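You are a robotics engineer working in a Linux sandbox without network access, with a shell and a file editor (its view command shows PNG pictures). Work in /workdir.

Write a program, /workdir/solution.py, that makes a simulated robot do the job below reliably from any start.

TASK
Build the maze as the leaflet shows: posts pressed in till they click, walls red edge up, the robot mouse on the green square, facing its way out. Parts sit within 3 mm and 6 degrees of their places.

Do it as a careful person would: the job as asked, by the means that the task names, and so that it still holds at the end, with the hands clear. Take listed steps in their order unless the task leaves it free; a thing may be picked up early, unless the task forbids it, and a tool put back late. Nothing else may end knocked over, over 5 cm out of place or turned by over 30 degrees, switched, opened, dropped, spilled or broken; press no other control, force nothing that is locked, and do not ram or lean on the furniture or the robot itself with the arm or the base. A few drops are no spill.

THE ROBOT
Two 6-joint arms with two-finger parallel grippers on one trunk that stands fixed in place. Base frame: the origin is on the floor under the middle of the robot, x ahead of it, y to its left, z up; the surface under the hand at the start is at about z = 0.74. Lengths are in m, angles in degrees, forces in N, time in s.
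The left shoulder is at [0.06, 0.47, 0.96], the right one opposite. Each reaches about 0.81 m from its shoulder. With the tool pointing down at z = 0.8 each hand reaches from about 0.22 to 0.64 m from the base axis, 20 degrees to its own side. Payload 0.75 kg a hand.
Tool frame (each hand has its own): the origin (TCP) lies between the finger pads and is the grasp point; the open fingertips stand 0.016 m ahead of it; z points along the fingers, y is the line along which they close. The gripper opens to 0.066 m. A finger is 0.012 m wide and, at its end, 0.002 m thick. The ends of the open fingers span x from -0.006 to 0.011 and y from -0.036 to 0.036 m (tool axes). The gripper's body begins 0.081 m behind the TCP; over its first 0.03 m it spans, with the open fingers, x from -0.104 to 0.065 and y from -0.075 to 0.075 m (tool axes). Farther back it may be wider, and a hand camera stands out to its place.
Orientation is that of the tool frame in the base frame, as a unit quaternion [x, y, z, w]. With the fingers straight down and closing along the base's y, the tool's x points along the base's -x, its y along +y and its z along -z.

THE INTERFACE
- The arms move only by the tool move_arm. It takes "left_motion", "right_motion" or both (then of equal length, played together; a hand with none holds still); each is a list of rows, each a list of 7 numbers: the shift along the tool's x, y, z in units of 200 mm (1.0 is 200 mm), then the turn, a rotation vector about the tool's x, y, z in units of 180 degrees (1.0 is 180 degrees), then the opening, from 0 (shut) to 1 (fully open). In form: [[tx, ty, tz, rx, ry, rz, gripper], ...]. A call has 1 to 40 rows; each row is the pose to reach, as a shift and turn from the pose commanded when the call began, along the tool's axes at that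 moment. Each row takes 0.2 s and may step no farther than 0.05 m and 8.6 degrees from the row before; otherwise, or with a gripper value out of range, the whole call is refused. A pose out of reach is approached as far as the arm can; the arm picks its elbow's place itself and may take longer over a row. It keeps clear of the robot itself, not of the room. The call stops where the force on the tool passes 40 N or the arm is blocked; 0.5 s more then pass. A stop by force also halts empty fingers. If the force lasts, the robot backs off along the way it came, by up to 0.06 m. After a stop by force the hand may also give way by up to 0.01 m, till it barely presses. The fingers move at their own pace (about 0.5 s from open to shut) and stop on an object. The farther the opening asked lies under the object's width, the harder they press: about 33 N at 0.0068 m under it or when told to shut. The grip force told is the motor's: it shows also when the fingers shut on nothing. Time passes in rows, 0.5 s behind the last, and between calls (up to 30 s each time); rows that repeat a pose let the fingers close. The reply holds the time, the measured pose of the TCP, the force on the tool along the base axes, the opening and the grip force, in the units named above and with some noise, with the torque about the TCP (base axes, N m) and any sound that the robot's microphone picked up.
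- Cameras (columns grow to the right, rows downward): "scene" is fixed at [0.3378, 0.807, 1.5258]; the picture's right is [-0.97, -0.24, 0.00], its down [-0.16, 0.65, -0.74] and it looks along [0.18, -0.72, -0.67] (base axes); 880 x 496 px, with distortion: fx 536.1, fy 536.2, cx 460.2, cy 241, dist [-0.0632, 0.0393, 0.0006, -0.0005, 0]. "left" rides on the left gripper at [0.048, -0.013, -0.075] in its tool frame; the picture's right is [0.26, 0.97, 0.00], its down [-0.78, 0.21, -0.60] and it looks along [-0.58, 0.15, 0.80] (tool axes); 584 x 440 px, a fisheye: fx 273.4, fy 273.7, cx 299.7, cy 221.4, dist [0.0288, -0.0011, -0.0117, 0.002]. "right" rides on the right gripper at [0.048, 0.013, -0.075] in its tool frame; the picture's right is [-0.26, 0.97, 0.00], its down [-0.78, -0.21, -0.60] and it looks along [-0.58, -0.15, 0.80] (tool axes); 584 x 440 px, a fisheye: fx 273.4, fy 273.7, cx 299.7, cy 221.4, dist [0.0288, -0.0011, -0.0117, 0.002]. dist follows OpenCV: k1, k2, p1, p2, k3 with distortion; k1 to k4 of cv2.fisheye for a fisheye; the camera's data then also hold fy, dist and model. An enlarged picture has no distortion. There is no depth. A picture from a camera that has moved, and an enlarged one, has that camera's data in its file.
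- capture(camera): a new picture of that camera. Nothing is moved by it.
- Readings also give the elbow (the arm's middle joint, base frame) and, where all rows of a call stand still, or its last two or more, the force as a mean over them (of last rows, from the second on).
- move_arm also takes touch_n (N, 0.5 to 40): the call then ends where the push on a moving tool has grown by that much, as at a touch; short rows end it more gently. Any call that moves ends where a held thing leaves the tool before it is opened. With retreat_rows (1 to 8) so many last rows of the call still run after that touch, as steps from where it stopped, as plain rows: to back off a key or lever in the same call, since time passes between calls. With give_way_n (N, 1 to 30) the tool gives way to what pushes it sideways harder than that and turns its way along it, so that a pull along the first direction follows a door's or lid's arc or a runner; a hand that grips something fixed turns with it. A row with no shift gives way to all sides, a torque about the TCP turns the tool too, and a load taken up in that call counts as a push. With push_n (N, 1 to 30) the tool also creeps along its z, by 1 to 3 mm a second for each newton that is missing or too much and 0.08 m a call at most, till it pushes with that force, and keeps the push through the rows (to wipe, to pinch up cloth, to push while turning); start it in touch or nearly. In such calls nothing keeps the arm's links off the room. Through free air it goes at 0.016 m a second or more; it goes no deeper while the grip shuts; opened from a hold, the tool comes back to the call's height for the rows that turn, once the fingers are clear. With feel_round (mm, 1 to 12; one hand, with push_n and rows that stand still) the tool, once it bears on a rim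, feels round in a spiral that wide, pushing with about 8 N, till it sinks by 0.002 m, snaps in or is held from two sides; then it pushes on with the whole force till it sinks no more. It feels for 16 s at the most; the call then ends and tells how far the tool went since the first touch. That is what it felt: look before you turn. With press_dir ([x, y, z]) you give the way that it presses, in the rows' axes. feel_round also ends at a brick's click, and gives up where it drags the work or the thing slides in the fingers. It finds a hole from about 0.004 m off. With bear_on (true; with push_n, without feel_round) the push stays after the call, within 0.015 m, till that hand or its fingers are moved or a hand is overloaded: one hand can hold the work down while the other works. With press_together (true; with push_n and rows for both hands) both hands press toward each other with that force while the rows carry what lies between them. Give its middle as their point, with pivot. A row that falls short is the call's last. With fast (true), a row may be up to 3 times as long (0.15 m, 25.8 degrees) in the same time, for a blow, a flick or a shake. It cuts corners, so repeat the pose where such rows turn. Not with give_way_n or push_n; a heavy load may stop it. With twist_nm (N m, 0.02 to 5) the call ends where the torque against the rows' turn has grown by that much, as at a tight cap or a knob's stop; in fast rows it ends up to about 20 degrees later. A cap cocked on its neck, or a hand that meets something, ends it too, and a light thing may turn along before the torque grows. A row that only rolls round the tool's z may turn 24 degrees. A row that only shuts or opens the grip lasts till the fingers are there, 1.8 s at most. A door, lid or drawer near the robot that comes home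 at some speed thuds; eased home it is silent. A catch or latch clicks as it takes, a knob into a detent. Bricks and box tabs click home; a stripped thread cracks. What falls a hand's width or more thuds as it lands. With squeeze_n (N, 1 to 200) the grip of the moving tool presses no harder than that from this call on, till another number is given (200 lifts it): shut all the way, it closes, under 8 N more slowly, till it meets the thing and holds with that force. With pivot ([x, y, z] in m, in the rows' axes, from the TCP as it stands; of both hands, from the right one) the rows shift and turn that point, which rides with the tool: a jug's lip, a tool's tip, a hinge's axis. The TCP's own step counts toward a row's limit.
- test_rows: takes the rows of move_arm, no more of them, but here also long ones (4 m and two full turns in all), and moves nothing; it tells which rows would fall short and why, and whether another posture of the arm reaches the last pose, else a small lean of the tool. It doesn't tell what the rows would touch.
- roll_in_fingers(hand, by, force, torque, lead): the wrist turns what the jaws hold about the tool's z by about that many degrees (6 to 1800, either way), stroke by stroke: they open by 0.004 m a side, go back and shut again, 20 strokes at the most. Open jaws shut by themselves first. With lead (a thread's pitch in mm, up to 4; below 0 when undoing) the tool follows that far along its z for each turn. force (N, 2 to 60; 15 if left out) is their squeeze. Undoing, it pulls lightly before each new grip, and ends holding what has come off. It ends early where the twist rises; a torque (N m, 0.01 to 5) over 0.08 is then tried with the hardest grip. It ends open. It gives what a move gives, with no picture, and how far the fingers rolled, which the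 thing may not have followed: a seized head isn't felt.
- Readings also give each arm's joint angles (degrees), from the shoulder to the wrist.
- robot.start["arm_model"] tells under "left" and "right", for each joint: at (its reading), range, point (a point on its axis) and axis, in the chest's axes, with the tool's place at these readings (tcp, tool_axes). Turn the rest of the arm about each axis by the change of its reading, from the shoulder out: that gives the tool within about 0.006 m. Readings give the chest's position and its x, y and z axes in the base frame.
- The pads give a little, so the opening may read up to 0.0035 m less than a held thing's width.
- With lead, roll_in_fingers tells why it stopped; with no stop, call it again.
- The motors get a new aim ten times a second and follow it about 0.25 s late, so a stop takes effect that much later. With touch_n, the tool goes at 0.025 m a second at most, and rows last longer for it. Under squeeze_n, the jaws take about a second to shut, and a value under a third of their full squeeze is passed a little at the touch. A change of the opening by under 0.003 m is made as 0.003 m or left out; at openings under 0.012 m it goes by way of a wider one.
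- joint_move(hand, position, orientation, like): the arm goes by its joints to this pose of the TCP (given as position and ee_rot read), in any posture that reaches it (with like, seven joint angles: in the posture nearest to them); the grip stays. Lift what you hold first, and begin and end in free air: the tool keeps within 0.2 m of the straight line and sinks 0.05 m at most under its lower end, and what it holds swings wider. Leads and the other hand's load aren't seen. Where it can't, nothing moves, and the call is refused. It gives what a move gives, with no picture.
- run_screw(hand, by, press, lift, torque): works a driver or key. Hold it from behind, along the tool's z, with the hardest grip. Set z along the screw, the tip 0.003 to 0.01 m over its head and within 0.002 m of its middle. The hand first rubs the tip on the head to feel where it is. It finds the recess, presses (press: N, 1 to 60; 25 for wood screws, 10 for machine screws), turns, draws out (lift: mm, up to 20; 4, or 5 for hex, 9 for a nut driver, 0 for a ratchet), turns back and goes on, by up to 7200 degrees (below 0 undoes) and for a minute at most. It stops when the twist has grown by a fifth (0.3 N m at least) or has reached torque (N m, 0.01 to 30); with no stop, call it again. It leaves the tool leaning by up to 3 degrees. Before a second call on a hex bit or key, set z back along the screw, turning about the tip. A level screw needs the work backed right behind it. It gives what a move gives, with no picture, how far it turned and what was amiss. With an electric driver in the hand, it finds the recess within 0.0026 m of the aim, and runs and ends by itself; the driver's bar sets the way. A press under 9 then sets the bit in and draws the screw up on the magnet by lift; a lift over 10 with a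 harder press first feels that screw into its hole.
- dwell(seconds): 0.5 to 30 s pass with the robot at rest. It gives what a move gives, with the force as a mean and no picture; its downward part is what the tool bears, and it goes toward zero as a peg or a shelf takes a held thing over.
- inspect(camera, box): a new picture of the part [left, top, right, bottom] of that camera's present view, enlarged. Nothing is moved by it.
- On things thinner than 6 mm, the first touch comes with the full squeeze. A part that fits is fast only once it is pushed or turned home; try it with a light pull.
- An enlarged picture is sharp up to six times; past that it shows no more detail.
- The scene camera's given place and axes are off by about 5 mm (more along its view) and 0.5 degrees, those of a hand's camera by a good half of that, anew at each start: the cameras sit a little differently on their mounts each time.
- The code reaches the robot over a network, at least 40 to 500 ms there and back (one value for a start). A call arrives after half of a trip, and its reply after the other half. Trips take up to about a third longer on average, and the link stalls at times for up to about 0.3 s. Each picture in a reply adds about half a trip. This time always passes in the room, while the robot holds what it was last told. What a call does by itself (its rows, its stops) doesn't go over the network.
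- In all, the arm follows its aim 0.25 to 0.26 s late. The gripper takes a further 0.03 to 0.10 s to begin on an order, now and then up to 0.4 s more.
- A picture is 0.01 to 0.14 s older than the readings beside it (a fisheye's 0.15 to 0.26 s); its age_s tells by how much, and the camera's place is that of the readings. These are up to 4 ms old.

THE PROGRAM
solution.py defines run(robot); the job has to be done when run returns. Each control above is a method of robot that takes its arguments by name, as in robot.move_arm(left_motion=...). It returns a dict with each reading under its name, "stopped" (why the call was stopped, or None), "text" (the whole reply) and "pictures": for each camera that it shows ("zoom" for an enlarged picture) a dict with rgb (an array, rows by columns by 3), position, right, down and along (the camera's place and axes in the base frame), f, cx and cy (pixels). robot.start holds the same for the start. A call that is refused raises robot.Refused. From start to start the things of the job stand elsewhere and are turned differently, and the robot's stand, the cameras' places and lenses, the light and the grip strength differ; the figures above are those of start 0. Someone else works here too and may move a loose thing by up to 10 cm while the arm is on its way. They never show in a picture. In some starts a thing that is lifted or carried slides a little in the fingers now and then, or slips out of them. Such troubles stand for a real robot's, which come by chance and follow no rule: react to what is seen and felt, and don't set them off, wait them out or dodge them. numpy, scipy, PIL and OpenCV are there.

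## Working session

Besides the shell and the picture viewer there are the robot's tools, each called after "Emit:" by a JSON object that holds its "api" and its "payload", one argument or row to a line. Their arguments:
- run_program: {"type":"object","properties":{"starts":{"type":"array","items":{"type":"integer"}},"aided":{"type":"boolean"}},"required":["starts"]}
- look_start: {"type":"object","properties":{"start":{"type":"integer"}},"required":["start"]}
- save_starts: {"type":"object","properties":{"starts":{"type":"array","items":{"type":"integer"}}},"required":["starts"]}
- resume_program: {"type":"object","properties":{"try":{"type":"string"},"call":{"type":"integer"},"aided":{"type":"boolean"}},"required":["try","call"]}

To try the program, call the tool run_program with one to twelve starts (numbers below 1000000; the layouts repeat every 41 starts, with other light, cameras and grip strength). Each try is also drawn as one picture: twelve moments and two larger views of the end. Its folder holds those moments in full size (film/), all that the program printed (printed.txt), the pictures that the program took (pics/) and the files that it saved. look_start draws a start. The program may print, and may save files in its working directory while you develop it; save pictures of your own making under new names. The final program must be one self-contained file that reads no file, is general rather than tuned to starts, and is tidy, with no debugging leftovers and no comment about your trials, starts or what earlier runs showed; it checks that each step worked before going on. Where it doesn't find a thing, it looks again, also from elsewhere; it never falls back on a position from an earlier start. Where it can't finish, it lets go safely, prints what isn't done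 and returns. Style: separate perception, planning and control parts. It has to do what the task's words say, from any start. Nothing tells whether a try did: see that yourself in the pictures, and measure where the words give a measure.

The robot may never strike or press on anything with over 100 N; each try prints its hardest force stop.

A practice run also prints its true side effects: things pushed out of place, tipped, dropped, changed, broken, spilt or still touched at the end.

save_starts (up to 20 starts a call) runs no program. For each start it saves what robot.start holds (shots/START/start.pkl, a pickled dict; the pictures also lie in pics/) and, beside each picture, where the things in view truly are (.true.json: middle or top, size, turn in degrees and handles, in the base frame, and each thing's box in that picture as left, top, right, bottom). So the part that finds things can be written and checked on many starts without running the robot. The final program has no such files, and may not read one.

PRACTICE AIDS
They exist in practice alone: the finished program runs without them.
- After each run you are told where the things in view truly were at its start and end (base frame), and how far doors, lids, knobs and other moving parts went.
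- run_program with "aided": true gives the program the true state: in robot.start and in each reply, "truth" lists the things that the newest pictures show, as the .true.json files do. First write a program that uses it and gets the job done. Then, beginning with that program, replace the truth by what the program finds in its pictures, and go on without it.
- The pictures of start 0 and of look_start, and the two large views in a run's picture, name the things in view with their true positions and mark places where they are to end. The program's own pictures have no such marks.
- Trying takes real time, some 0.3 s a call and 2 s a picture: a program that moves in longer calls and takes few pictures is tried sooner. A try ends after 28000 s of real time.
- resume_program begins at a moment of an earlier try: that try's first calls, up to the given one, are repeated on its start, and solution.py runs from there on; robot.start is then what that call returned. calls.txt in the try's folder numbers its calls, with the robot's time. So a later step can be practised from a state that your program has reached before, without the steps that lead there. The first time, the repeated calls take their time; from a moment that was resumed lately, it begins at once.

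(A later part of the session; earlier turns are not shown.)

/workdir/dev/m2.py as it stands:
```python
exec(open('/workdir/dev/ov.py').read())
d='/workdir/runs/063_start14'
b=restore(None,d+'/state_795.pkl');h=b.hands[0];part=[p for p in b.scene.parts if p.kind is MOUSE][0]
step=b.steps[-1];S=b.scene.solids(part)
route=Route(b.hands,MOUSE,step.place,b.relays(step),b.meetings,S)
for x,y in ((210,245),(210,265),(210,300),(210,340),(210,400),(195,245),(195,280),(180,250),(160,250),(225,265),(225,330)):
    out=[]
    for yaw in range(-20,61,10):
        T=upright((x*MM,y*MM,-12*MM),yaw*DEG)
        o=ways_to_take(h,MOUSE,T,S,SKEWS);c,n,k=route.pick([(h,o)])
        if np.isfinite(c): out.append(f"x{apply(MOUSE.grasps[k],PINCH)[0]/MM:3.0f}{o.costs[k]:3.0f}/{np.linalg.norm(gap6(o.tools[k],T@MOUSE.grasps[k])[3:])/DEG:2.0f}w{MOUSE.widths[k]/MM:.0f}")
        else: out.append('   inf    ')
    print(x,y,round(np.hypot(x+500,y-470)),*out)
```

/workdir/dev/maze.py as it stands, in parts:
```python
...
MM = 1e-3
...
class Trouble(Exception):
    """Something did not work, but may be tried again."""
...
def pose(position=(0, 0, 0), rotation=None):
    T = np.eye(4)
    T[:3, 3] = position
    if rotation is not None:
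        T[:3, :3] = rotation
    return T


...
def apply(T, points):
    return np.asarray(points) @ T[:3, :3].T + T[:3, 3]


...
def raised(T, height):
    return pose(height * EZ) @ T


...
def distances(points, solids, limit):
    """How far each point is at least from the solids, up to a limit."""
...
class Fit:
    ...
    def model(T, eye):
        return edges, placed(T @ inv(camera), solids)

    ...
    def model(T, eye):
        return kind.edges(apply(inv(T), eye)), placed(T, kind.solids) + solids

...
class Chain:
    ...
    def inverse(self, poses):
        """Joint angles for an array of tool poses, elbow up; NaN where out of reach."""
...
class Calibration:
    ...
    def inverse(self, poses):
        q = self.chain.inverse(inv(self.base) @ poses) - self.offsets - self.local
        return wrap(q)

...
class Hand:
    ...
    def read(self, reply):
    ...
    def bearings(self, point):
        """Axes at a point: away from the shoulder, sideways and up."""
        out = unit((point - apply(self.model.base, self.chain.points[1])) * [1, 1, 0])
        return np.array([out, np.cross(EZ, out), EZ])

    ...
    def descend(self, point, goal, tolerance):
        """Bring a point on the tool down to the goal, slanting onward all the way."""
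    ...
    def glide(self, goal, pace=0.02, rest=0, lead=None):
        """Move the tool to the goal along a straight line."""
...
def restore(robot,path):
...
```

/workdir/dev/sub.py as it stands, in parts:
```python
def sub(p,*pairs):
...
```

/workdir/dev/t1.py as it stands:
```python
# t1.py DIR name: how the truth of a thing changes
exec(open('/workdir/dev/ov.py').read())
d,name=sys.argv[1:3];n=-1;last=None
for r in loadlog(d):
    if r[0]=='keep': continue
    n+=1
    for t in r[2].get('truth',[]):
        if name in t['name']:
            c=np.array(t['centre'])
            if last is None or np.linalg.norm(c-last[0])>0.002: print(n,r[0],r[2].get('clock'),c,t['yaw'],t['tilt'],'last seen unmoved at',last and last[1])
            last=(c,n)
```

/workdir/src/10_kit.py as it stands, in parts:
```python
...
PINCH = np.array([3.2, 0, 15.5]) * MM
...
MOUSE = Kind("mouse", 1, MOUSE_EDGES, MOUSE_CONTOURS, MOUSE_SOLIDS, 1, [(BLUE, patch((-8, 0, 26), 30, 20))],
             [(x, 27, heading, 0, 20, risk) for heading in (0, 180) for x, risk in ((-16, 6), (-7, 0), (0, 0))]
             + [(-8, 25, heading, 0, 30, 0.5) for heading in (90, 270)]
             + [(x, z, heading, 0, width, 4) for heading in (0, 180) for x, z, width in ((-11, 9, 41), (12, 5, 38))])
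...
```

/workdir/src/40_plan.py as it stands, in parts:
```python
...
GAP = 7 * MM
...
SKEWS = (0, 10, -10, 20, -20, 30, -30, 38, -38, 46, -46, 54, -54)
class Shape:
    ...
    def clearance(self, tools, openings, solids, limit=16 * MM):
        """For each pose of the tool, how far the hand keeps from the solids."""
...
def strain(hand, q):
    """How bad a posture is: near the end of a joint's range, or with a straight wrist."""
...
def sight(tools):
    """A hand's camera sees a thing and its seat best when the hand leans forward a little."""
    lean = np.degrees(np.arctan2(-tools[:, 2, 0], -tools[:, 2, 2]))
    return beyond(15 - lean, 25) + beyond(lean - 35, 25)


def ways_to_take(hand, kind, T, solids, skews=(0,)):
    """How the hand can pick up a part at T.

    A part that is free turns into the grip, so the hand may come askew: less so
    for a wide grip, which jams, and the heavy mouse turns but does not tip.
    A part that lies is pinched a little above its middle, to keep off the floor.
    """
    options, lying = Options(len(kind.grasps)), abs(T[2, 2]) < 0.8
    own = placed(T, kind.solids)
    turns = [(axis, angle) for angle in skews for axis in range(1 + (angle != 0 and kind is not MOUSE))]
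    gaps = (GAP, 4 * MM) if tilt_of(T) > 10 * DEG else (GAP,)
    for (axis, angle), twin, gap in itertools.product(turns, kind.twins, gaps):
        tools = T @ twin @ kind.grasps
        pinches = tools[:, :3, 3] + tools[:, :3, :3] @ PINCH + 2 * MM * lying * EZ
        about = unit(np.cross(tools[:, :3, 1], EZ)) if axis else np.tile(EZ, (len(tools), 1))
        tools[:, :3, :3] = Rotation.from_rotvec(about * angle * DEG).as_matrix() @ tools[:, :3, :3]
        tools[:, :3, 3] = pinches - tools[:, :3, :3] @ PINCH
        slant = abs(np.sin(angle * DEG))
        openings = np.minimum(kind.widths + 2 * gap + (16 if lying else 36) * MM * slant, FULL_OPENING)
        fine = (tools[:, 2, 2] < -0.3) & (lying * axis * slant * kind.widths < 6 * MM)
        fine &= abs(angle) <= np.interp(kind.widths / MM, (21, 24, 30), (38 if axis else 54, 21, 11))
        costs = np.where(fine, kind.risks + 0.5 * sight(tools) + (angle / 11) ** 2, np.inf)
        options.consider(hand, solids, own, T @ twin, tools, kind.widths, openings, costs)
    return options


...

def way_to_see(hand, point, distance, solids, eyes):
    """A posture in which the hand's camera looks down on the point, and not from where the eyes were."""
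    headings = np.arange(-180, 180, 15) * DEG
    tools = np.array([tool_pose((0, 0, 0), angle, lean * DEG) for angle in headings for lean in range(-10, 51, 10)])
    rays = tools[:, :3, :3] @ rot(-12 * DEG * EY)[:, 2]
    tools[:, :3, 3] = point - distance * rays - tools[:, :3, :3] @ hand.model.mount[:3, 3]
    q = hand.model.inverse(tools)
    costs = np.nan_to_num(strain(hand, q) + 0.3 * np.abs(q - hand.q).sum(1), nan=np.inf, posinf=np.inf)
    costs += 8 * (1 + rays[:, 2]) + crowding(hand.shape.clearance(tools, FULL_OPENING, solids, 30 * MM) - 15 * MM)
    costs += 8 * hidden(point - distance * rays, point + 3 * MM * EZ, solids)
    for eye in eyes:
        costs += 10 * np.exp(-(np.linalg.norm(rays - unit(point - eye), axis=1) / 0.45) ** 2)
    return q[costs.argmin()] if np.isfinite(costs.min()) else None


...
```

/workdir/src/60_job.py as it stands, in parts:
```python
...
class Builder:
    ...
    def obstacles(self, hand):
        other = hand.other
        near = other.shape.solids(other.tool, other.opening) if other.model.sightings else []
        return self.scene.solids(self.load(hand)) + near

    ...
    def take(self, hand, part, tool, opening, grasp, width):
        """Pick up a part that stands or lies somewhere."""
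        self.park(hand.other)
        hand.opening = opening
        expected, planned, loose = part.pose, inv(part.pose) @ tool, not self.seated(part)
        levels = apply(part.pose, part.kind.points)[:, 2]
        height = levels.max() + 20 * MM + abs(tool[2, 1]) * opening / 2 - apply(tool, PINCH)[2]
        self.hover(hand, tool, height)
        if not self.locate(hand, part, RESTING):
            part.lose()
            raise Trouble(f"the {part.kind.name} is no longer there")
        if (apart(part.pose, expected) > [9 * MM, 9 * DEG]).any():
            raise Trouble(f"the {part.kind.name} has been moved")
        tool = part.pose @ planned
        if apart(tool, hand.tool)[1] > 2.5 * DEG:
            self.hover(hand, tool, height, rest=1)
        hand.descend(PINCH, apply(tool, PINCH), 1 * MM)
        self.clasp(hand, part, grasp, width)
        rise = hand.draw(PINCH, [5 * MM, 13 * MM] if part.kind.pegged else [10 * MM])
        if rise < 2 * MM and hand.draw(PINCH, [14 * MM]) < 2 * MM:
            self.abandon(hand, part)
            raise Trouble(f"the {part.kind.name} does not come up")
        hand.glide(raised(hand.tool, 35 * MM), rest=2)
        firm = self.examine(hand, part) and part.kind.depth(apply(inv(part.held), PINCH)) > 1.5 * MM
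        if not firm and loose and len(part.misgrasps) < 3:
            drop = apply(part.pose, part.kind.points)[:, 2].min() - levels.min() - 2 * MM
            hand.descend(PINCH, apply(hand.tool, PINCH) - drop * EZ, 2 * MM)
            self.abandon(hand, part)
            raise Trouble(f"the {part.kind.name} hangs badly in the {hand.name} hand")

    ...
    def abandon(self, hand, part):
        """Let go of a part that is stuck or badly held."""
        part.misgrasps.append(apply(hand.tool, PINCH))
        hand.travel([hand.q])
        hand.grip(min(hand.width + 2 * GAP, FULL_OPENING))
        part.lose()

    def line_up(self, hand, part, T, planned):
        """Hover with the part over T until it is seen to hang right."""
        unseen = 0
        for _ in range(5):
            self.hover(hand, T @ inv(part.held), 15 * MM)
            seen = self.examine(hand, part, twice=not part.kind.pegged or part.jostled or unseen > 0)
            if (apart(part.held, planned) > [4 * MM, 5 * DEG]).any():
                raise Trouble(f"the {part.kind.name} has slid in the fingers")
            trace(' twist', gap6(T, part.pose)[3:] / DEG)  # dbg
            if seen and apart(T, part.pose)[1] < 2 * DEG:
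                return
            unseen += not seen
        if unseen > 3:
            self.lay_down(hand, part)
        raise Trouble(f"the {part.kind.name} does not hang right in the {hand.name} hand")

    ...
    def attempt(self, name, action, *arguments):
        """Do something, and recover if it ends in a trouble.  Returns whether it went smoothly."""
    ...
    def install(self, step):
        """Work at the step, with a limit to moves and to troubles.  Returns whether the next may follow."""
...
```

Emit:
{"api": "run_program", "payload": {
  "starts": [55,56,4,9,53,57],
  "aided": true
}}

```text
start 55: the program ran to its end; ended at 1154 s after 740 calls; force stops 0; side effects: none; picture: runs/069_start55/film.png
truly, at the start (base frame, m): maze wall middle [0.389, -0.177, 0.76], turned -71.0 degrees; maze wall middle [0.401, -0.297, 0.76], turned -66.0 degrees; maze wall middle [0.538, -0.324, 0.76], turned -67.0 degrees; maze wall middle [0.583, -0.285, 0.76], turned -91.0 degrees; maze wall middle [0.635, -0.295, 0.76], turned -96.0 degrees; maze wall middle [0.726, -0.324, 0.76], turned -106.0 degrees; goal beacon middle [0.645, 0.265, 0.77], turned 90.0 degrees; robot mouse middle [0.769, 0.262, 0.756], turned -69.0 degrees; maze post middle [0.455, 0.325, 0.768], turned -90.0 degrees; maze post middle [0.505, 0.325, 0.768], turned -90.0 degrees; maze post middle [0.555, 0.325, 0.768], turned -90.0 degrees; maze post middle [0.455, 0.275, 0.768], turned -90.0 degrees; maze post middle [0.505, 0.275, 0.768], turned -90.0 degrees; maze post middle [0.555, 0.275, 0.768], turned -90.0 degrees
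truly, at the end (base frame, m): maze wall middle [0.605, 0.135, 0.772], turned -90.0 degrees; maze wall middle [0.65, 0.0, 0.772], turned 0.0 degrees; maze wall middle [0.515, 0.046, 0.772], turned 90.0 degrees; maze wall middle [0.47, 0.09, 0.772], turned 0.0 degrees; maze wall middle [0.606, -0.045, 0.772], turned -90.0 degrees; maze wall middle [0.56, -0.09, 0.772], turned 180.0 degrees; goal beacon middle [0.65, -0.045, 0.77], turned -5.0 degrees; robot mouse middle [0.78, 0.253, 0.756], turned -101.0 degrees; maze post middle [0.515, 0.09, 0.768], turned 0.0 degrees; maze post middle [0.515, 0.0, 0.768], turned 0.0 degrees; maze post middle [0.515, -0.09, 0.768], turned 90.0 degrees; maze post middle [0.605, 0.0, 0.768], turned -180.0 degrees; maze post middle [0.605, 0.09, 0.768], turned -2.0 degrees; maze post middle [0.605, -0.09, 0.768], turned -90.0 degrees
wall from (2, 2) to (2, 3): the wall has slid in the fingers
mouse on the green square: the mouse hangs badly in the left hand
mouse on the green square: no hand gets at the mouse
mouse on the green square: no hand gets at the mouse
mouse on the green square: no hand gets at the mouse
Giving up: no hand gets at the mouse
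Not done: mouse on the green square

start 56: the program ran to its end; ended at 1260 s after 821 calls; force stops 0; side effects: none; picture: runs/069_start56/film.png
truly, at the start (base frame, m): maze wall middle [0.344, -0.178, 0.76], turned -68.0 degrees; maze wall middle [0.421, -0.316, 0.76], turned -83.0 degrees; maze wall middle [0.495, -0.331, 0.76], turned -109.0 degrees; maze wall middle [0.588, -0.346, 0.76], turned -99.0 degrees; maze wall middle [0.637, -0.305, 0.76], turned -86.0 degrees; maze wall middle [0.719, -0.32, 0.76], turned -86.0 degrees; goal beacon middle [0.645, 0.265, 0.77], turned 90.0 degrees; robot mouse middle [0.768, 0.274, 0.756], turned -62.0 degrees; maze post middle [0.455, 0.325, 0.768], turned -90.0 degrees; maze post middle [0.505, 0.325, 0.768], turned -90.0 degrees; maze post middle [0.555, 0.325, 0.768], turned -90.0 degrees; maze post middle [0.455, 0.275, 0.768], turned -90.0 degrees; maze post middle [0.505, 0.275, 0.768], turned -90.0 degrees; maze post middle [0.555, 0.275, 0.768], turned -90.0 degrees
truly, at the end (base frame, m): maze wall middle [0.605, 0.135, 0.772], turned -90.0 degrees; maze wall middle [0.65, 0.001, 0.772], turned -180.0 degrees; maze wall middle [0.47, 0.09, 0.772], turned 0.0 degrees; maze wall middle [0.515, 0.046, 0.772], turned -90.0 degrees; maze wall middle [0.605, -0.045, 0.772], turned -91.0 degrees; maze wall middle [0.56, -0.09, 0.772], turned 180.0 degrees; goal beacon middle [0.65, -0.045, 0.77], turned -2.0 degrees; robot mouse middle [0.47, 0.135, 0.768], turned -92.0 degrees; maze post middle [0.515, 0.09, 0.768], turned -90.0 degrees; maze post middle [0.515, 0.0, 0.768], turned -91.0 degrees; maze post middle [0.515, -0.09, 0.768], turned -86.0 degrees; maze post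 middle [0.605, 0.0, 0.768], turned 180.0 degrees; maze post middle [0.605, 0.09, 0.768], turned 0.0 degrees; maze post middle [0.605, -0.09, 0.768], turned 179.0 degrees
The maze is built.

start 4: the program ran to its end; ended at 1122 s after 762 calls; force stops 0; side effects: none; picture: runs/069_start4/film.png
truly, at the start (base frame, m): maze wall middle [0.334, -0.236, 0.76], turned -69.0 degrees; maze wall middle [0.473, -0.325, 0.76], turned -71.0 degrees; maze wall middle [0.422, -0.268, 0.76], turned -102.0 degrees; maze wall middle [0.565, -0.279, 0.76], turned -120.0 degrees; maze wall middle [0.634, -0.335, 0.76], turned -75.0 degrees; maze wall middle [0.713, -0.316, 0.76], turned -94.0 degrees; goal beacon middle [0.645, 0.265, 0.77], turned 90.0 degrees; robot mouse middle [0.541, 0.415, 0.756], turned -87.0 degrees; maze post middle [0.455, 0.325, 0.768], turned -90.0 degrees; maze post middle [0.505, 0.325, 0.768], turned -90.0 degrees; maze post middle [0.555, 0.325, 0.768], turned -90.0 degrees; maze post middle [0.455, 0.275, 0.768], turned -90.0 degrees; maze post middle [0.505, 0.275, 0.768], turned -90.0 degrees; maze post middle [0.555, 0.275, 0.768], turned -90.0 degrees
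truly, at the end (base frame, m): maze wall middle [0.65, 0.0, 0.772], turned -180.0 degrees; maze wall middle [0.515, 0.045, 0.772], turned -90.0 degrees; maze wall middle [0.47, 0.09, 0.772], turned 0.0 degrees; maze wall middle [0.605, 0.135, 0.772], turned -90.0 degrees; maze wall middle [0.605, -0.045, 0.772], turned 91.0 degrees; maze wall middle [0.56, -0.089, 0.772], turned 180.0 degrees; goal beacon middle [0.65, -0.045, 0.77], turned 19.0 degrees; robot mouse middle [0.471, 0.136, 0.768], turned -91.0 degrees; maze post middle [0.515, 0.09, 0.768], turned 1.0 degrees; maze post middle [0.515, 0.0, 0.768], turned -91.0 degrees; maze post middle [0.515, -0.09, 0.768], turned -88.0 degrees; maze post middle [0.605, 0.0, 0.768], turned 180.0 degrees; maze post middle [0.605, 0.09, 0.768], turned 0.0 degrees; maze post middle [0.605, -0.09, 0.768], turned 179.0 degrees
post at (2, 1): the post has slid in the fingers
The maze is built.

start 9: the program ran to its end; ended at 1148 s after 693 calls; force stops 0; side effects: none; picture: runs/069_start9/film.png
truly, at the start (base frame, m): maze wall middle [0.355, -0.191, 0.76], turned -109.0 degrees; maze wall middle [0.47, -0.272, 0.76], turned -127.0 degrees; maze wall middle [0.524, -0.301, 0.76], turned -85.0 degrees; maze wall middle [0.59, -0.265, 0.76], turned -78.0 degrees; maze wall middle [0.629, -0.322, 0.76], turned -92.0 degrees; maze wall middle [0.667, -0.353, 0.76], turned -88.0 degrees; goal beacon middle [0.645, 0.265, 0.77], turned 90.0 degrees; robot mouse middle [0.723, 0.325, 0.756], turned -83.0 degrees; maze post middle [0.455, 0.325, 0.768], turned -90.0 degrees; maze post middle [0.505, 0.325, 0.768], turned -90.0 degrees; maze post middle [0.555, 0.325, 0.768], turned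 -90.0 degrees; maze post middle [0.455, 0.275, 0.768], turned -90.0 degrees; maze post middle [0.505, 0.275, 0.768], turned -90.0 degrees; maze post middle [0.555, 0.275, 0.768], turned -90.0 degrees
truly, at the end (base frame, m): maze wall middle [0.605, -0.044, 0.772], turned 90.0 degrees; maze wall middle [0.47, 0.09, 0.772], turned 0.0 degrees; maze wall middle [0.605, 0.136, 0.772], turned -90.0 degrees; maze wall middle [0.65, 0.001, 0.772], turned -180.0 degrees; maze wall middle [0.515, 0.045, 0.772], turned -89.0 degrees; maze wall middle [0.56, -0.089, 0.772], turned -180.0 degrees; goal beacon middle [0.65, -0.045, 0.77], turned -8.0 degrees; robot mouse middle [0.47, 0.135, 0.768], turned -91.0 degrees; maze post middle [0.515, 0.09, 0.768], turned 0.0 degrees; maze post middle [0.515, 0.0, 0.768], turned -90.0 degrees; maze post middle [0.515, -0.09, 0.768], turned -91.0 degrees; maze post middle [0.605, 0.0, 0.768], turned -179.0 degrees; maze post middle [0.605, 0.09, 0.768], turned 1.0 degrees; maze post middle [0.605, -0.09, 0.768], turned -179.0 degrees
The maze is built.

start 53: the program ran to its end; ended at 1143 s after 728 calls; force stops 0; side effects: none; picture: runs/069_start53/film.png
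truly, at the start (base frame, m): maze wall middle [0.423, -0.308, 0.76], turned -58.0 degrees; maze wall middle [0.481, -0.28, 0.76], turned -82.0 degrees; maze wall middle [0.538, -0.308, 0.76], turned -85.0 degrees; maze wall middle [0.581, -0.272, 0.76], turned -86.0 degrees; maze wall middle [0.629, -0.285, 0.76], turned -109.0 degrees; maze wall middle [0.689, -0.317, 0.76], turned -90.0 degrees; goal beacon middle [0.645, 0.265, 0.77], turned 90.0 degrees; robot mouse middle [0.765, 0.298, 0.756], turned -63.0 degrees; maze post middle [0.455, 0.325, 0.768], turned -90.0 degrees; maze post middle [0.505, 0.325, 0.768], turned -90.0 degrees; maze post middle [0.555, 0.325, 0.768], turned -90.0 degrees; maze post middle [0.455, 0.275, 0.768], turned -90.0 degrees; maze post middle [0.505, 0.275, 0.768], turned -90.0 degrees; maze post middle [0.555, 0.275, 0.768], turned -90.0 degrees
truly, at the end (base frame, m): maze wall middle [0.65, 0.0, 0.772], turned 0.0 degrees; maze wall middle [0.605, -0.045, 0.772], turned -90.0 degrees; maze wall middle [0.47, 0.09, 0.772], turned 0.0 degrees; maze wall middle [0.605, 0.135, 0.772], turned -90.0 degrees; maze wall middle [0.515, 0.045, 0.772], turned -90.0 degrees; maze wall middle [0.56, -0.09, 0.772], turned -180.0 degrees; goal beacon middle [0.65, -0.045, 0.77], turned 6.0 degrees; robot mouse middle [0.47, 0.135, 0.768], turned -91.0 degrees; maze post middle [0.515, 0.09, 0.768], turned -1.0 degrees; maze post middle [0.515, 0.0, 0.768], turned -89.0 degrees; maze post middle [0.515, -0.09, 0.768], turned 179.0 degrees; maze post middle [0.605, 0.0, 0.768], turned -180.0 degrees; maze post middle [0.605, 0.09, 0.768], turned 1.0 degrees; maze post middle [0.605, -0.09, 0.768], turned -180.0 degrees
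wall from (2, 2) to (2, 3): the wall has slid in the fingers
The maze is built.

start 57: the program ran to its end; ended at 1214 s after 675 calls; force stops 0; side effects: none; picture: runs/069_start57/film.png
truly, at the start (base frame, m): maze wall middle [0.37, -0.181, 0.76], turned -77.0 degrees; maze wall middle [0.476, -0.264, 0.76], turned -76.0 degrees; maze wall middle [0.537, -0.285, 0.76], turned -100.0 degrees; maze wall middle [0.594, -0.27, 0.76], turned -97.0 degrees; maze wall middle [0.634, -0.26, 0.76], turned -86.0 degrees; maze wall middle [0.725, -0.281, 0.76], turned -94.0 degrees; goal beacon middle [0.645, 0.265, 0.77], turned 90.0 degrees; robot mouse middle [0.767, 0.357, 0.756], turned -95.0 degrees; maze post middle [0.455, 0.325, 0.768], turned -90.0 degrees; maze post middle [0.505, 0.325, 0.768], turned -90.0 degrees; maze post middle [0.555, 0.325, 0.768], turned -90.0 degrees; maze post middle [0.455, 0.275, 0.768], turned -90.0 degrees; maze post middle [0.505, 0.275, 0.768], turned -90.0 degrees; maze post middle [0.555, 0.275, 0.768], turned -90.0 degrees
truly, at the end (base frame, m): maze wall middle [0.605, 0.135, 0.772], turned -90.0 degrees; maze wall middle [0.65, 0.0, 0.772], turned -180.0 degrees; maze wall middle [0.47, 0.09, 0.772], turned 0.0 degrees; maze wall middle [0.515, 0.045, 0.772], turned -90.0 degrees; maze wall middle [0.605, -0.045, 0.772], turned -90.0 degrees; maze wall middle [0.56, -0.09, 0.772], turned 179.0 degrees; goal beacon middle [0.65, -0.045, 0.77], turned 10.0 degrees; robot mouse middle [0.47, 0.134, 0.768], turned -91.0 degrees; maze post middle [0.515, 0.09, 0.768], turned 1.0 degrees; maze post middle [0.515, 0.0, 0.768], turned -90.0 degrees; maze post middle [0.515, -0.09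, 0.768], turned -91.0 degrees; maze post middle [0.605, 0.0, 0.768], turned 180.0 degrees; maze post middle [0.605, 0.09, 0.768], turned -2.0 degrees; maze post middle [0.605, -0.09, 0.768], turned 179.0 degrees
mouse on the green square: the mouse is no longer there
The maze is built.
```

```bash
cd /workdir; for s in 55 57; do d=runs/069_start$s; n=$(grep -n "== TAKE mouse" $d/trace.txt | head -1 | cut -d: -f1); tail -n +$((n-1)) $d/trace.txt | head -34 | cut -c1-200; python3 dev/t1.py $d "robot mouse" | head -6; done
```

```text
[696 p138] CHECKPOINT built 696
[696 p138] == TAKE mouse [207.43 261.05 -12.  ] l lean 50 hd -8 roll 0 J2 66 J4 -25 J5 23 [-16.   0.  27.] skew 30.00 cost 23.06
[696 p138]   way right 0.00 0 4.00 11
[698 p138]   way left 0.00 0 4.00 10
[700 p139] locate mouse 151 221 [209.4  263.12 -11.28] moved [ 1.97  2.06  0.72  0.31  0.11 -0.94] TRUE d [-1.8 -1.6 -0.5] dyaw -0.0 tilt 0/0.3
[700 p139]    from [-8.33 -1.14 24.98]
[701 p139]    down 10.99 [-2.86 -1.03 11.78]
[702 p139]    down 3.99 [-2.38 -0.07  4.  ]
[703 p139]    down 0.50 [-0.59 -0.91  0.64]
[704 p139]    down 0.00 [-0.07 -0.82  0.4 ]
[705 p139] clasp 19.00 20.00 [-15.98   5.27   4.54] [ 0.58  0.32 -0.35]
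[706 p139]    draw [-0.23 -0.32  9.61] [-1.3  1.1 -6.6]
[708 p140] examine 144 157 slip [-5.37  0.54  6.31 -1.5  -1.67  1.3 ] board 0 0 [-0.  0.  0.] at [218.8  252.76  36.41] TRUE d [-1.1 -1.  -0.2] dyaw 0.1 tilt 2/2.1
[708 p140]    from [ 0.    0.   46.02]
[709 p140]    down 21.51 [ 1.38 -0.02 20.86]
[710 p140]    down 9.26 [ 0.61 -0.24  9.16]
[711 p140]    down 3.13 [ 0.27 -0.62  3.22]
[712 p140]    down 0.06 [ 0.31 -0.86  0.43]
[713 p140]    down 0.00 [0.66 0.1  0.46]
[715 p140] TROUBLE the mouse hangs badly in the left hand
[717 p140]    draw [0.08 0.3  8.51] [16.1 -6.5 -6.8]
[718 p140]    draw [ 0.78  0.34 17.89] [18.2 -6.9 -6.1]
[719 p140] CHECKPOINT recovered 719
[719 p140]   way left 0.00 0 4.00 3
[721 p141] survey [220.38 252.97] True
[721 p141]   way left 0.00 0 4.00 7
[723 p142] scrutinise mouse 2 377 454 sure 1.59 [219.14 252.8  -11.8 ] True TRUE d [-0.7  0.6  0.1] dyaw -0.7 tilt 0/0.6
[723 p142] TROUBLE no hand gets at the mouse
[724 p142] CHECKPOINT recovered 724
[724 p142]   way left 0.00 0 4.00 5
[726 p143] survey [219.14 252.8 ] True
[726 p143]   spot mouse [219.85 252.14 -12.91] -10.97 186 212
[726 p143]   way left 0.00 0 4.00 7
[728 p144] scrutinise mouse 2 373 432 sure 1.74 [219.34 252.53 -11.68] True TRUE d [-0.8  0.8 -0.1] dyaw -0.4 tilt 0/0.1
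0 start 0.0 [0.77 0.26 0.76] -69.0 0 last seen unmoved at None
705 move_arm 1069.8 [0.78 0.25 0.76] -98.0 2 last seen unmoved at 704
706 move_arm 1070.9 [0.78 0.25 0.77] -98.0 2 last seen unmoved at 705
707 move_arm 1072.3 [0.78 0.25 0.8 ] -98.0 2 last seen unmoved at 706
709 move_arm 1073.7 [0.78 0.25 0.78] -98.0 2 last seen unmoved at 708
710 move_arm 1074.5 [0.78 0.25 0.77] -98.0 2 last seen unmoved at 709
[601 p115] CHECKPOINT built 601
[601 p115] == TAKE mouse [206.76 357.6  -12.  ] l lean 45 hd -4 roll 0 J2 64 J4 -16 J5 25 [ 0.  0. 27.] skew 0.00 cost 5.66
[601 p115]   way right 0.00 0 4.00 11
[603 p115]   way left 0.00 0 2.00 9
[605 p116] locate mouse 0 206 [206.76 357.6  -12.  ] moved [0. 0. 0. 0. 0. 0.] TRUE d [-64.3 -72.5   0.2] dyaw 50.8 tilt 0/0.0
[605 p116] TROUBLE the mouse is no longer there
[607 p116]    draw [0.39 0.59 4.25] [-8.5  1.8 -1.4]
[608 p116]    draw [-0.01 -0.36 15.1 ] [ 0.6  0.1 -5. ]
[609 p116] CHECKPOINT recovered 609
[609 p116]   way left 0.00 0 4.00 4
[611 p117] survey [206.76 357.6 ] True
[611 p117]   spot mouse [143.22 284.65 -12.59] 46.97 200 216
[611 p117]   way left 0.00 0 4.00 5
[613 p118] scrutinise mouse 2 378 436 sure 1.61 [143.1  284.75 -12.21] True TRUE d [-0.2 -0.7  0.5] dyaw 0.1 tilt 0/0.5
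[613 p118] == TAKE mouse [143.1  284.75 -12.21] l lean 39 hd -43 roll 0 J2 58 J4 33 J5 36 [-8.  0. 25.] skew 0.00 cost 1.37
[613 p118]   way left 0.00 0 2.00 11
[615 p119] locate mouse 150 186 [142.73 284.29 -11.44] moved [-0.37 -0.46  0.77 -0.36 -0.16  0.13] TRUE d [ 0.2 -0.4 -0.3] dyaw -0.1 tilt 0/0.2
[615 p119]    from [-6.54  1.19 25.92]
[616 p119]    down 11.46 [-1.64 -1.3  12.76]
[617 p119]    down 4.23 [-1.23  0.55  5.16]
[618 p119]    down 0.61 [-0.98  0.37  0.73]
[619 p119]    down 0.00 [-0.03  1.25 -0.56]
[620 p119]    fix [ 0.91 -0.33 -1.65]
[621 p119] clasp 29.00 30.00 [-10.56   2.27   3.18] [ 0.11 -1.94  0.52]
[622 p119]    draw [-1.96 -0.41  7.49] [ 0.6  0.  -5.6]
[624 p120] examine 150 177 slip [-0.51  0.22 -2.77  0.05 -0.9  -0.49] board 0 0 [ 0. -0.  0.] at [140.63 283.39  32.34] TRUE d [-0.  -0.5 -1.1] dyaw -0.0 tilt 2/1.3
[624 p120] CHECKPOINT taken 624
[624 p120] == PUT mouse relay [-210.    0.  -12.] l lean 39 hd -105 roll 0 J2 44 J4 54 J5 41 cost 6.08
[624 p120]   way left 110.00 0 2.00 12
[626 p121] examine 137 177 slip [ 0.01 -0.02  0.04  0.11  0.02  0.05] board 0 0 [ 0. -0.  0.] at [-214.47    7.11    2.62] TRUE d [ 0.1  0.3 -0.4] dyaw -0.0 tilt 1/0.2
[626 p121]   way right 0.00 0 4.00 9
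[628 p122] both 299 374 moved [ 0.35 -0.07 -0.09  0.23 -0.35  0.82] board 123 171 [0.08 0.04 0.84] from [-0.   -0.66  0.75] TRUE d [-0.2 -0.6 -0.3] dyaw -0.8 tilt 0/0.6
[628 p122]   way right 0.00 0 4.00 9
[630 p122]  twist [-0.35  0.48 -0.83]
0 start 0.0 [0.77 0.36 0.76] -95.0 0 last seen unmoved at None
604 move_arm 1054.7 [0.7  0.28 0.76] -43.0 0 last seen unmoved at 603
622 move_arm 1092.2 [0.7  0.28 0.76] -43.0 2 last seen unmoved at 621
623 move_arm 1093.8 [0.7  0.28 0.8 ] -43.0 2 last seen unmoved at 622
625 move_arm 1101.2 [0.35 0.01 0.77] -105.0 1 last seen unmoved at 624
631 move_arm 1116.3 [0.35 0.   0.76] -105.0 0 last seen unmoved at 630
```

```bash
cd /workdir; python3 - <<'E'
exec(open('dev/sub.py').read())
sub('src/40_plan.py',
("costs = np.where(fine, kind.risks + 0.5 * sight(tools) + (angle / 11) ** 2, np.inf)",
 "costs = np.where(fine, kind.risks + 0.5 * sight(tools) + (1 + kind.risks / 3) * (angle / 11) ** 2, np.inf)"),
('''def way_to_see(''','''def way_back(hand, tool, load, solids):
    """The easiest pose for setting a load down, from this one inward as far as there is room."""
    shifts = np.outer(np.arange(0, -61, -10) * MM, hand.bearings(tool[:3, 3])[0])
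    tools = np.array([pose(shift) @ tool for shift in shifts])
    gaps = np.minimum(hand.shape.clearance(tools, hand.width + 2 * GAP, solids),
                      [distances(apply(T, load), solids, 5 * MM).min() for T in tools])
    free = np.logical_and.accumulate(gaps > min(gaps[0], 1.5 * MM) - 0.1 * MM)
    costs = strain(hand, hand.model.inverse(tools)) + 0.3 * np.arange(len(tools))
    return tools[np.where(free, costs, np.inf).argmin()]


def way_to_see('''))
sub('src/60_job.py',
(('            drop = apply(part.pose, part.kind.points)','            raise Trouble(f"the {part.kind.name} hangs badly'),'''            self.set_back(hand, part, levels.min())
'''),
('''    def line_up(self''','''    def set_back(self, hand, part, floor):
        """Set a badly held part down again, where it is easier to get at if there is room."""
        load = apply(part.held, part.kind.points)
        drop = apply(hand.tool, load)[:, 2].min() - floor - 2 * MM
        tool = way_back(hand, raised(hand.tool, -drop), load, self.obstacles(hand))
        hand.glide(raised(tool, drop), 0.01)
        hand.descend(PINCH, apply(tool, PINCH), 2 * MM)
        part.pose = hand.tool @ part.held
        self.abandon(hand, part)

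    def line_up(self'''))
E
python3 dev/build.py dev; python3 dev/m2.py | head -4
cat > dev/e35.py <<'E'
def run(robot):
    global SKEWS
    b=restore(robot,'/workdir/runs/069_start55/state_696.pkl')
    old=SKEWS;risks=MOUSE.risks.copy();x=np.array([apply(g,PINCH)[0] for g in MOUSE.grasps]);MOUSE.risks[x>-15*MM]=99;MOUSE.risks[x<-15*MM]=0
    b.attempt('t',b.fetch,b.steps[-1]);SKEWS=old;MOUSE.risks=risks
    b.install(b.steps[-1]);print([s.done for s in b.steps])
E
python3 dev/build.py dev/e35.py
```

```text
210 245 745 x-16 19/ 0w20 x-16 21/ 0w20 x-16 30/20w20 x-16 35/20w20 x-16 58/38w20 x-16 62/38w20    inf        inf        inf    
210 265 739 x-16 14/ 0w20 x-16 14/ 0w20 x-16 18/ 0w20 x-16 25/20w20 x-16 31/20w20 x-16 45/30w20 x -7 37/46w20 x-16 97/54w20    inf    
210 300 730 x-16 11/ 0w20 x-16 11/ 0w20 x -7 12/20w20 x -7 12/20w20 x -7 14/20w20 x -7 16/30w20 x -7 23/38w20 x -8 14/10w30 x -8 14/10w30
210 340 722 x  0  9/ 0w20 x  0  8/ 0w20 x  0  9/ 0w20 x -7  9/20w20 x -7 10/20w20 x -7 12/30w20 x -7 15/30w20 x -8  9/10w30 x -8  7/10w30
```

Emit:
{"api": "resume_program", "payload": {
  "try": "069_start55",
  "call": 696,
  "aided": true
}}

```text
start 55: the program ran to its end; ended at 1185 s after 80 calls; force stops 0; side effects: none; picture: runs/070_start55/film.png
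truly, at the start (base frame, m): maze wall middle [0.389, -0.177, 0.76], turned -71.0 degrees; maze wall middle [0.401, -0.297, 0.76], turned -66.0 degrees; maze wall middle [0.538, -0.324, 0.76], turned -67.0 degrees; maze wall middle [0.583, -0.285, 0.76], turned -91.0 degrees; maze wall middle [0.635, -0.295, 0.76], turned -96.0 degrees; maze wall middle [0.726, -0.324, 0.76], turned -106.0 degrees; goal beacon middle [0.645, 0.265, 0.77], turned 90.0 degrees; robot mouse middle [0.769, 0.262, 0.756], turned -69.0 degrees; maze post middle [0.455, 0.325, 0.768], turned -90.0 degrees; maze post middle [0.505, 0.325, 0.768], turned -90.0 degrees; maze post middle [0.555, 0.325, 0.768], turned -90.0 degrees; maze post middle [0.455, 0.275, 0.768], turned -90.0 degrees; maze post middle [0.505, 0.275, 0.768], turned -90.0 degrees; maze post middle [0.555, 0.275, 0.768], turned -90.0 degrees
truly, at the end (base frame, m): maze wall middle [0.605, 0.135, 0.772], turned -90.0 degrees; maze wall middle [0.65, 0.0, 0.772], turned 0.0 degrees; maze wall middle [0.515, 0.046, 0.772], turned 90.0 degrees; maze wall middle [0.47, 0.09, 0.772], turned 0.0 degrees; maze wall middle [0.606, -0.045, 0.772], turned -90.0 degrees; maze wall middle [0.56, -0.09, 0.772], turned 180.0 degrees; goal beacon middle [0.65, -0.045, 0.77], turned -5.0 degrees; robot mouse middle [0.471, 0.134, 0.768], turned -90.0 degrees; maze post middle [0.515, 0.09, 0.768], turned 0.0 degrees; maze post middle [0.515, 0.0, 0.768], turned 0.0 degrees; maze post middle [0.515, -0.09, 0.768], turned 90.0 degrees; maze post middle [0.605, 0.0, 0.768], turned -180.0 degrees; maze post middle [0.605, 0.09, 0.768], turned -2.0 degrees; maze post middle [0.605, -0.09, 0.768], turned -90.0 degrees; leaflet middle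 [0.819, -0.004, 0.873], turned -89.0 degrees
t: the mouse hangs badly in the left hand
[True, True, True, True, True, True, True, True, True, True, True, True, True, True]
```

```bash
cd /workdir; d=$(ls -d runs/* | tail -1); echo $d; grep -E "==|TROUBLE|examine|both|clasp|TEXT|check |scrut|from" $d/trace.txt | head -22 | cut -c1-215
```

```text
runs/070_start55
[0 p0] == TAKE mouse [207.43 261.05 -12.  ] l lean 50 hd -8 roll 0 J2 66 J4 -25 J5 23 [-16.   0.  27.] skew 30.00 cost 17.06
[4 p1]    from [-7.23 -1.36 26.06]
[9 p1] clasp 18.70 20.00 [-13.67   5.7    4.79] [ 0.18  0.41 -0.22]
[12 p2] examine 149 175 slip [-3.8  -0.89  6.84  0.81 -0.92  1.17] board 0 0 [-0. -0.  0.] at [218.71 253.46  34.09] TRUE d [-1.3 -1.1  0.2] dyaw -0.1 tilt 1/0.7
[13 p2]    from [ 2.29  0.28 46.17]
[21 p2] TROUBLE the mouse hangs badly in the left hand
[29 p4] scrutinise mouse 2 387 454 sure 1.58 [207.84 255.39 -11.78] True TRUE d [-0.4 -0.1  0. ] dyaw -0.1 tilt 0/0.5
[29 p4] == TAKE mouse [207.84 255.39 -11.78] l lean 50 hd -8 roll 0 J2 66 J4 -25 J5 23 [-16.   0.  27.] skew 0.00 cost 19.56
[31 p5]    from [-7.66 -3.18 27.11]
[37 p5] clasp 19.00 20.00 [-13.53   6.45   4.5 ] [-0.18 -0.54 -0.19]
[40 p6] examine 151 168 slip [ 0.42 -0.47 -0.31 -0.4  -0.17 -0.84] board 0 0 [ 0.  0. -0.] at [205.87 256.25  34.46] TRUE d [-1.5 -1.1 -0.2] dyaw -0.1 tilt 1/0.6
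[40 p6] == PUT mouse relay [-210.    0.  -12.] l lean 50 hd -91 roll 0 J2 41 J4 95 J5 37 cost 6.93
[42 p7] examine 155 168 slip [ 0.06 -0.   -0.13 -0.13 -0.06  0.01] board 1 1 [ 0.03 -0.    0.18] at [-216.29    5.04    4.56] TRUE d [ 0.3  1.4 -0.3] dyaw -0.9 tilt 0/0.2
[44 p8] both 240 370 moved [-0.18  0.03  0.33 -0.8   2.01  0.96] board 141 175 [ 0.08 -0.3  -0.06] from [ 0.   -0.66  0.75] TRUE d [0.9 0.2 0.3] dyaw -1.8 tilt 0/2.1
[48 p9] examine 149 168 slip [ 0.23  0.16  0.29 -0.42  0.85  2.11] board 3 3 [ 0.09 -0.    0.18] at [-214.35    8.49    2.67] TRUE d [-0.2  1.2 -0.4] dyaw -0.5 tilt 2/1.9
[50 p10] both 301 377 moved [ 0.01  0.11  0.16 -0.36  0.7   0.49] board 142 171 [ 0.09 -0.57 -0.27] from [ 0.   -0.66  0.75] TRUE d [0.6 0.  0.4] dyaw -1.0 tilt 2/1.1
[52 p10]    from [-9.58  1.   13.83]
[61 p11] check mouse 176 202 [-208.22   -2.51  -12.14] moved [ 1.78 -2.51 -0.14  0.32 -0.19  0.11] TRUE d [-0.7  0.1  0.4] dyaw -1.1 tilt 0/0.4
[61 p11] == TAKE mouse [-208.22   -2.51  -12.14] l lean 5 hd -88 roll 0 J2 52 J4 4 J5 66 [ 0.  0. 27.] skew 0.00 cost 0.65
[63 p12]    from [-6.82 -0.35 25.41]
[68 p12] clasp 19.00 20.00 [-8.8  12.09  2.64] [ 0.29 -0.41 -0.22]
[71 p13] examine 192 207 slip [ 1.12 -0.62  0.13  0.31  0.67  0.95] board 25 25 [ 0.41 -0.12  0.15] at [-213.44    3.35   27.04] TRUE d [ 0.  -0.   1.3] dyaw 0.1 tilt 2/3.4
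```

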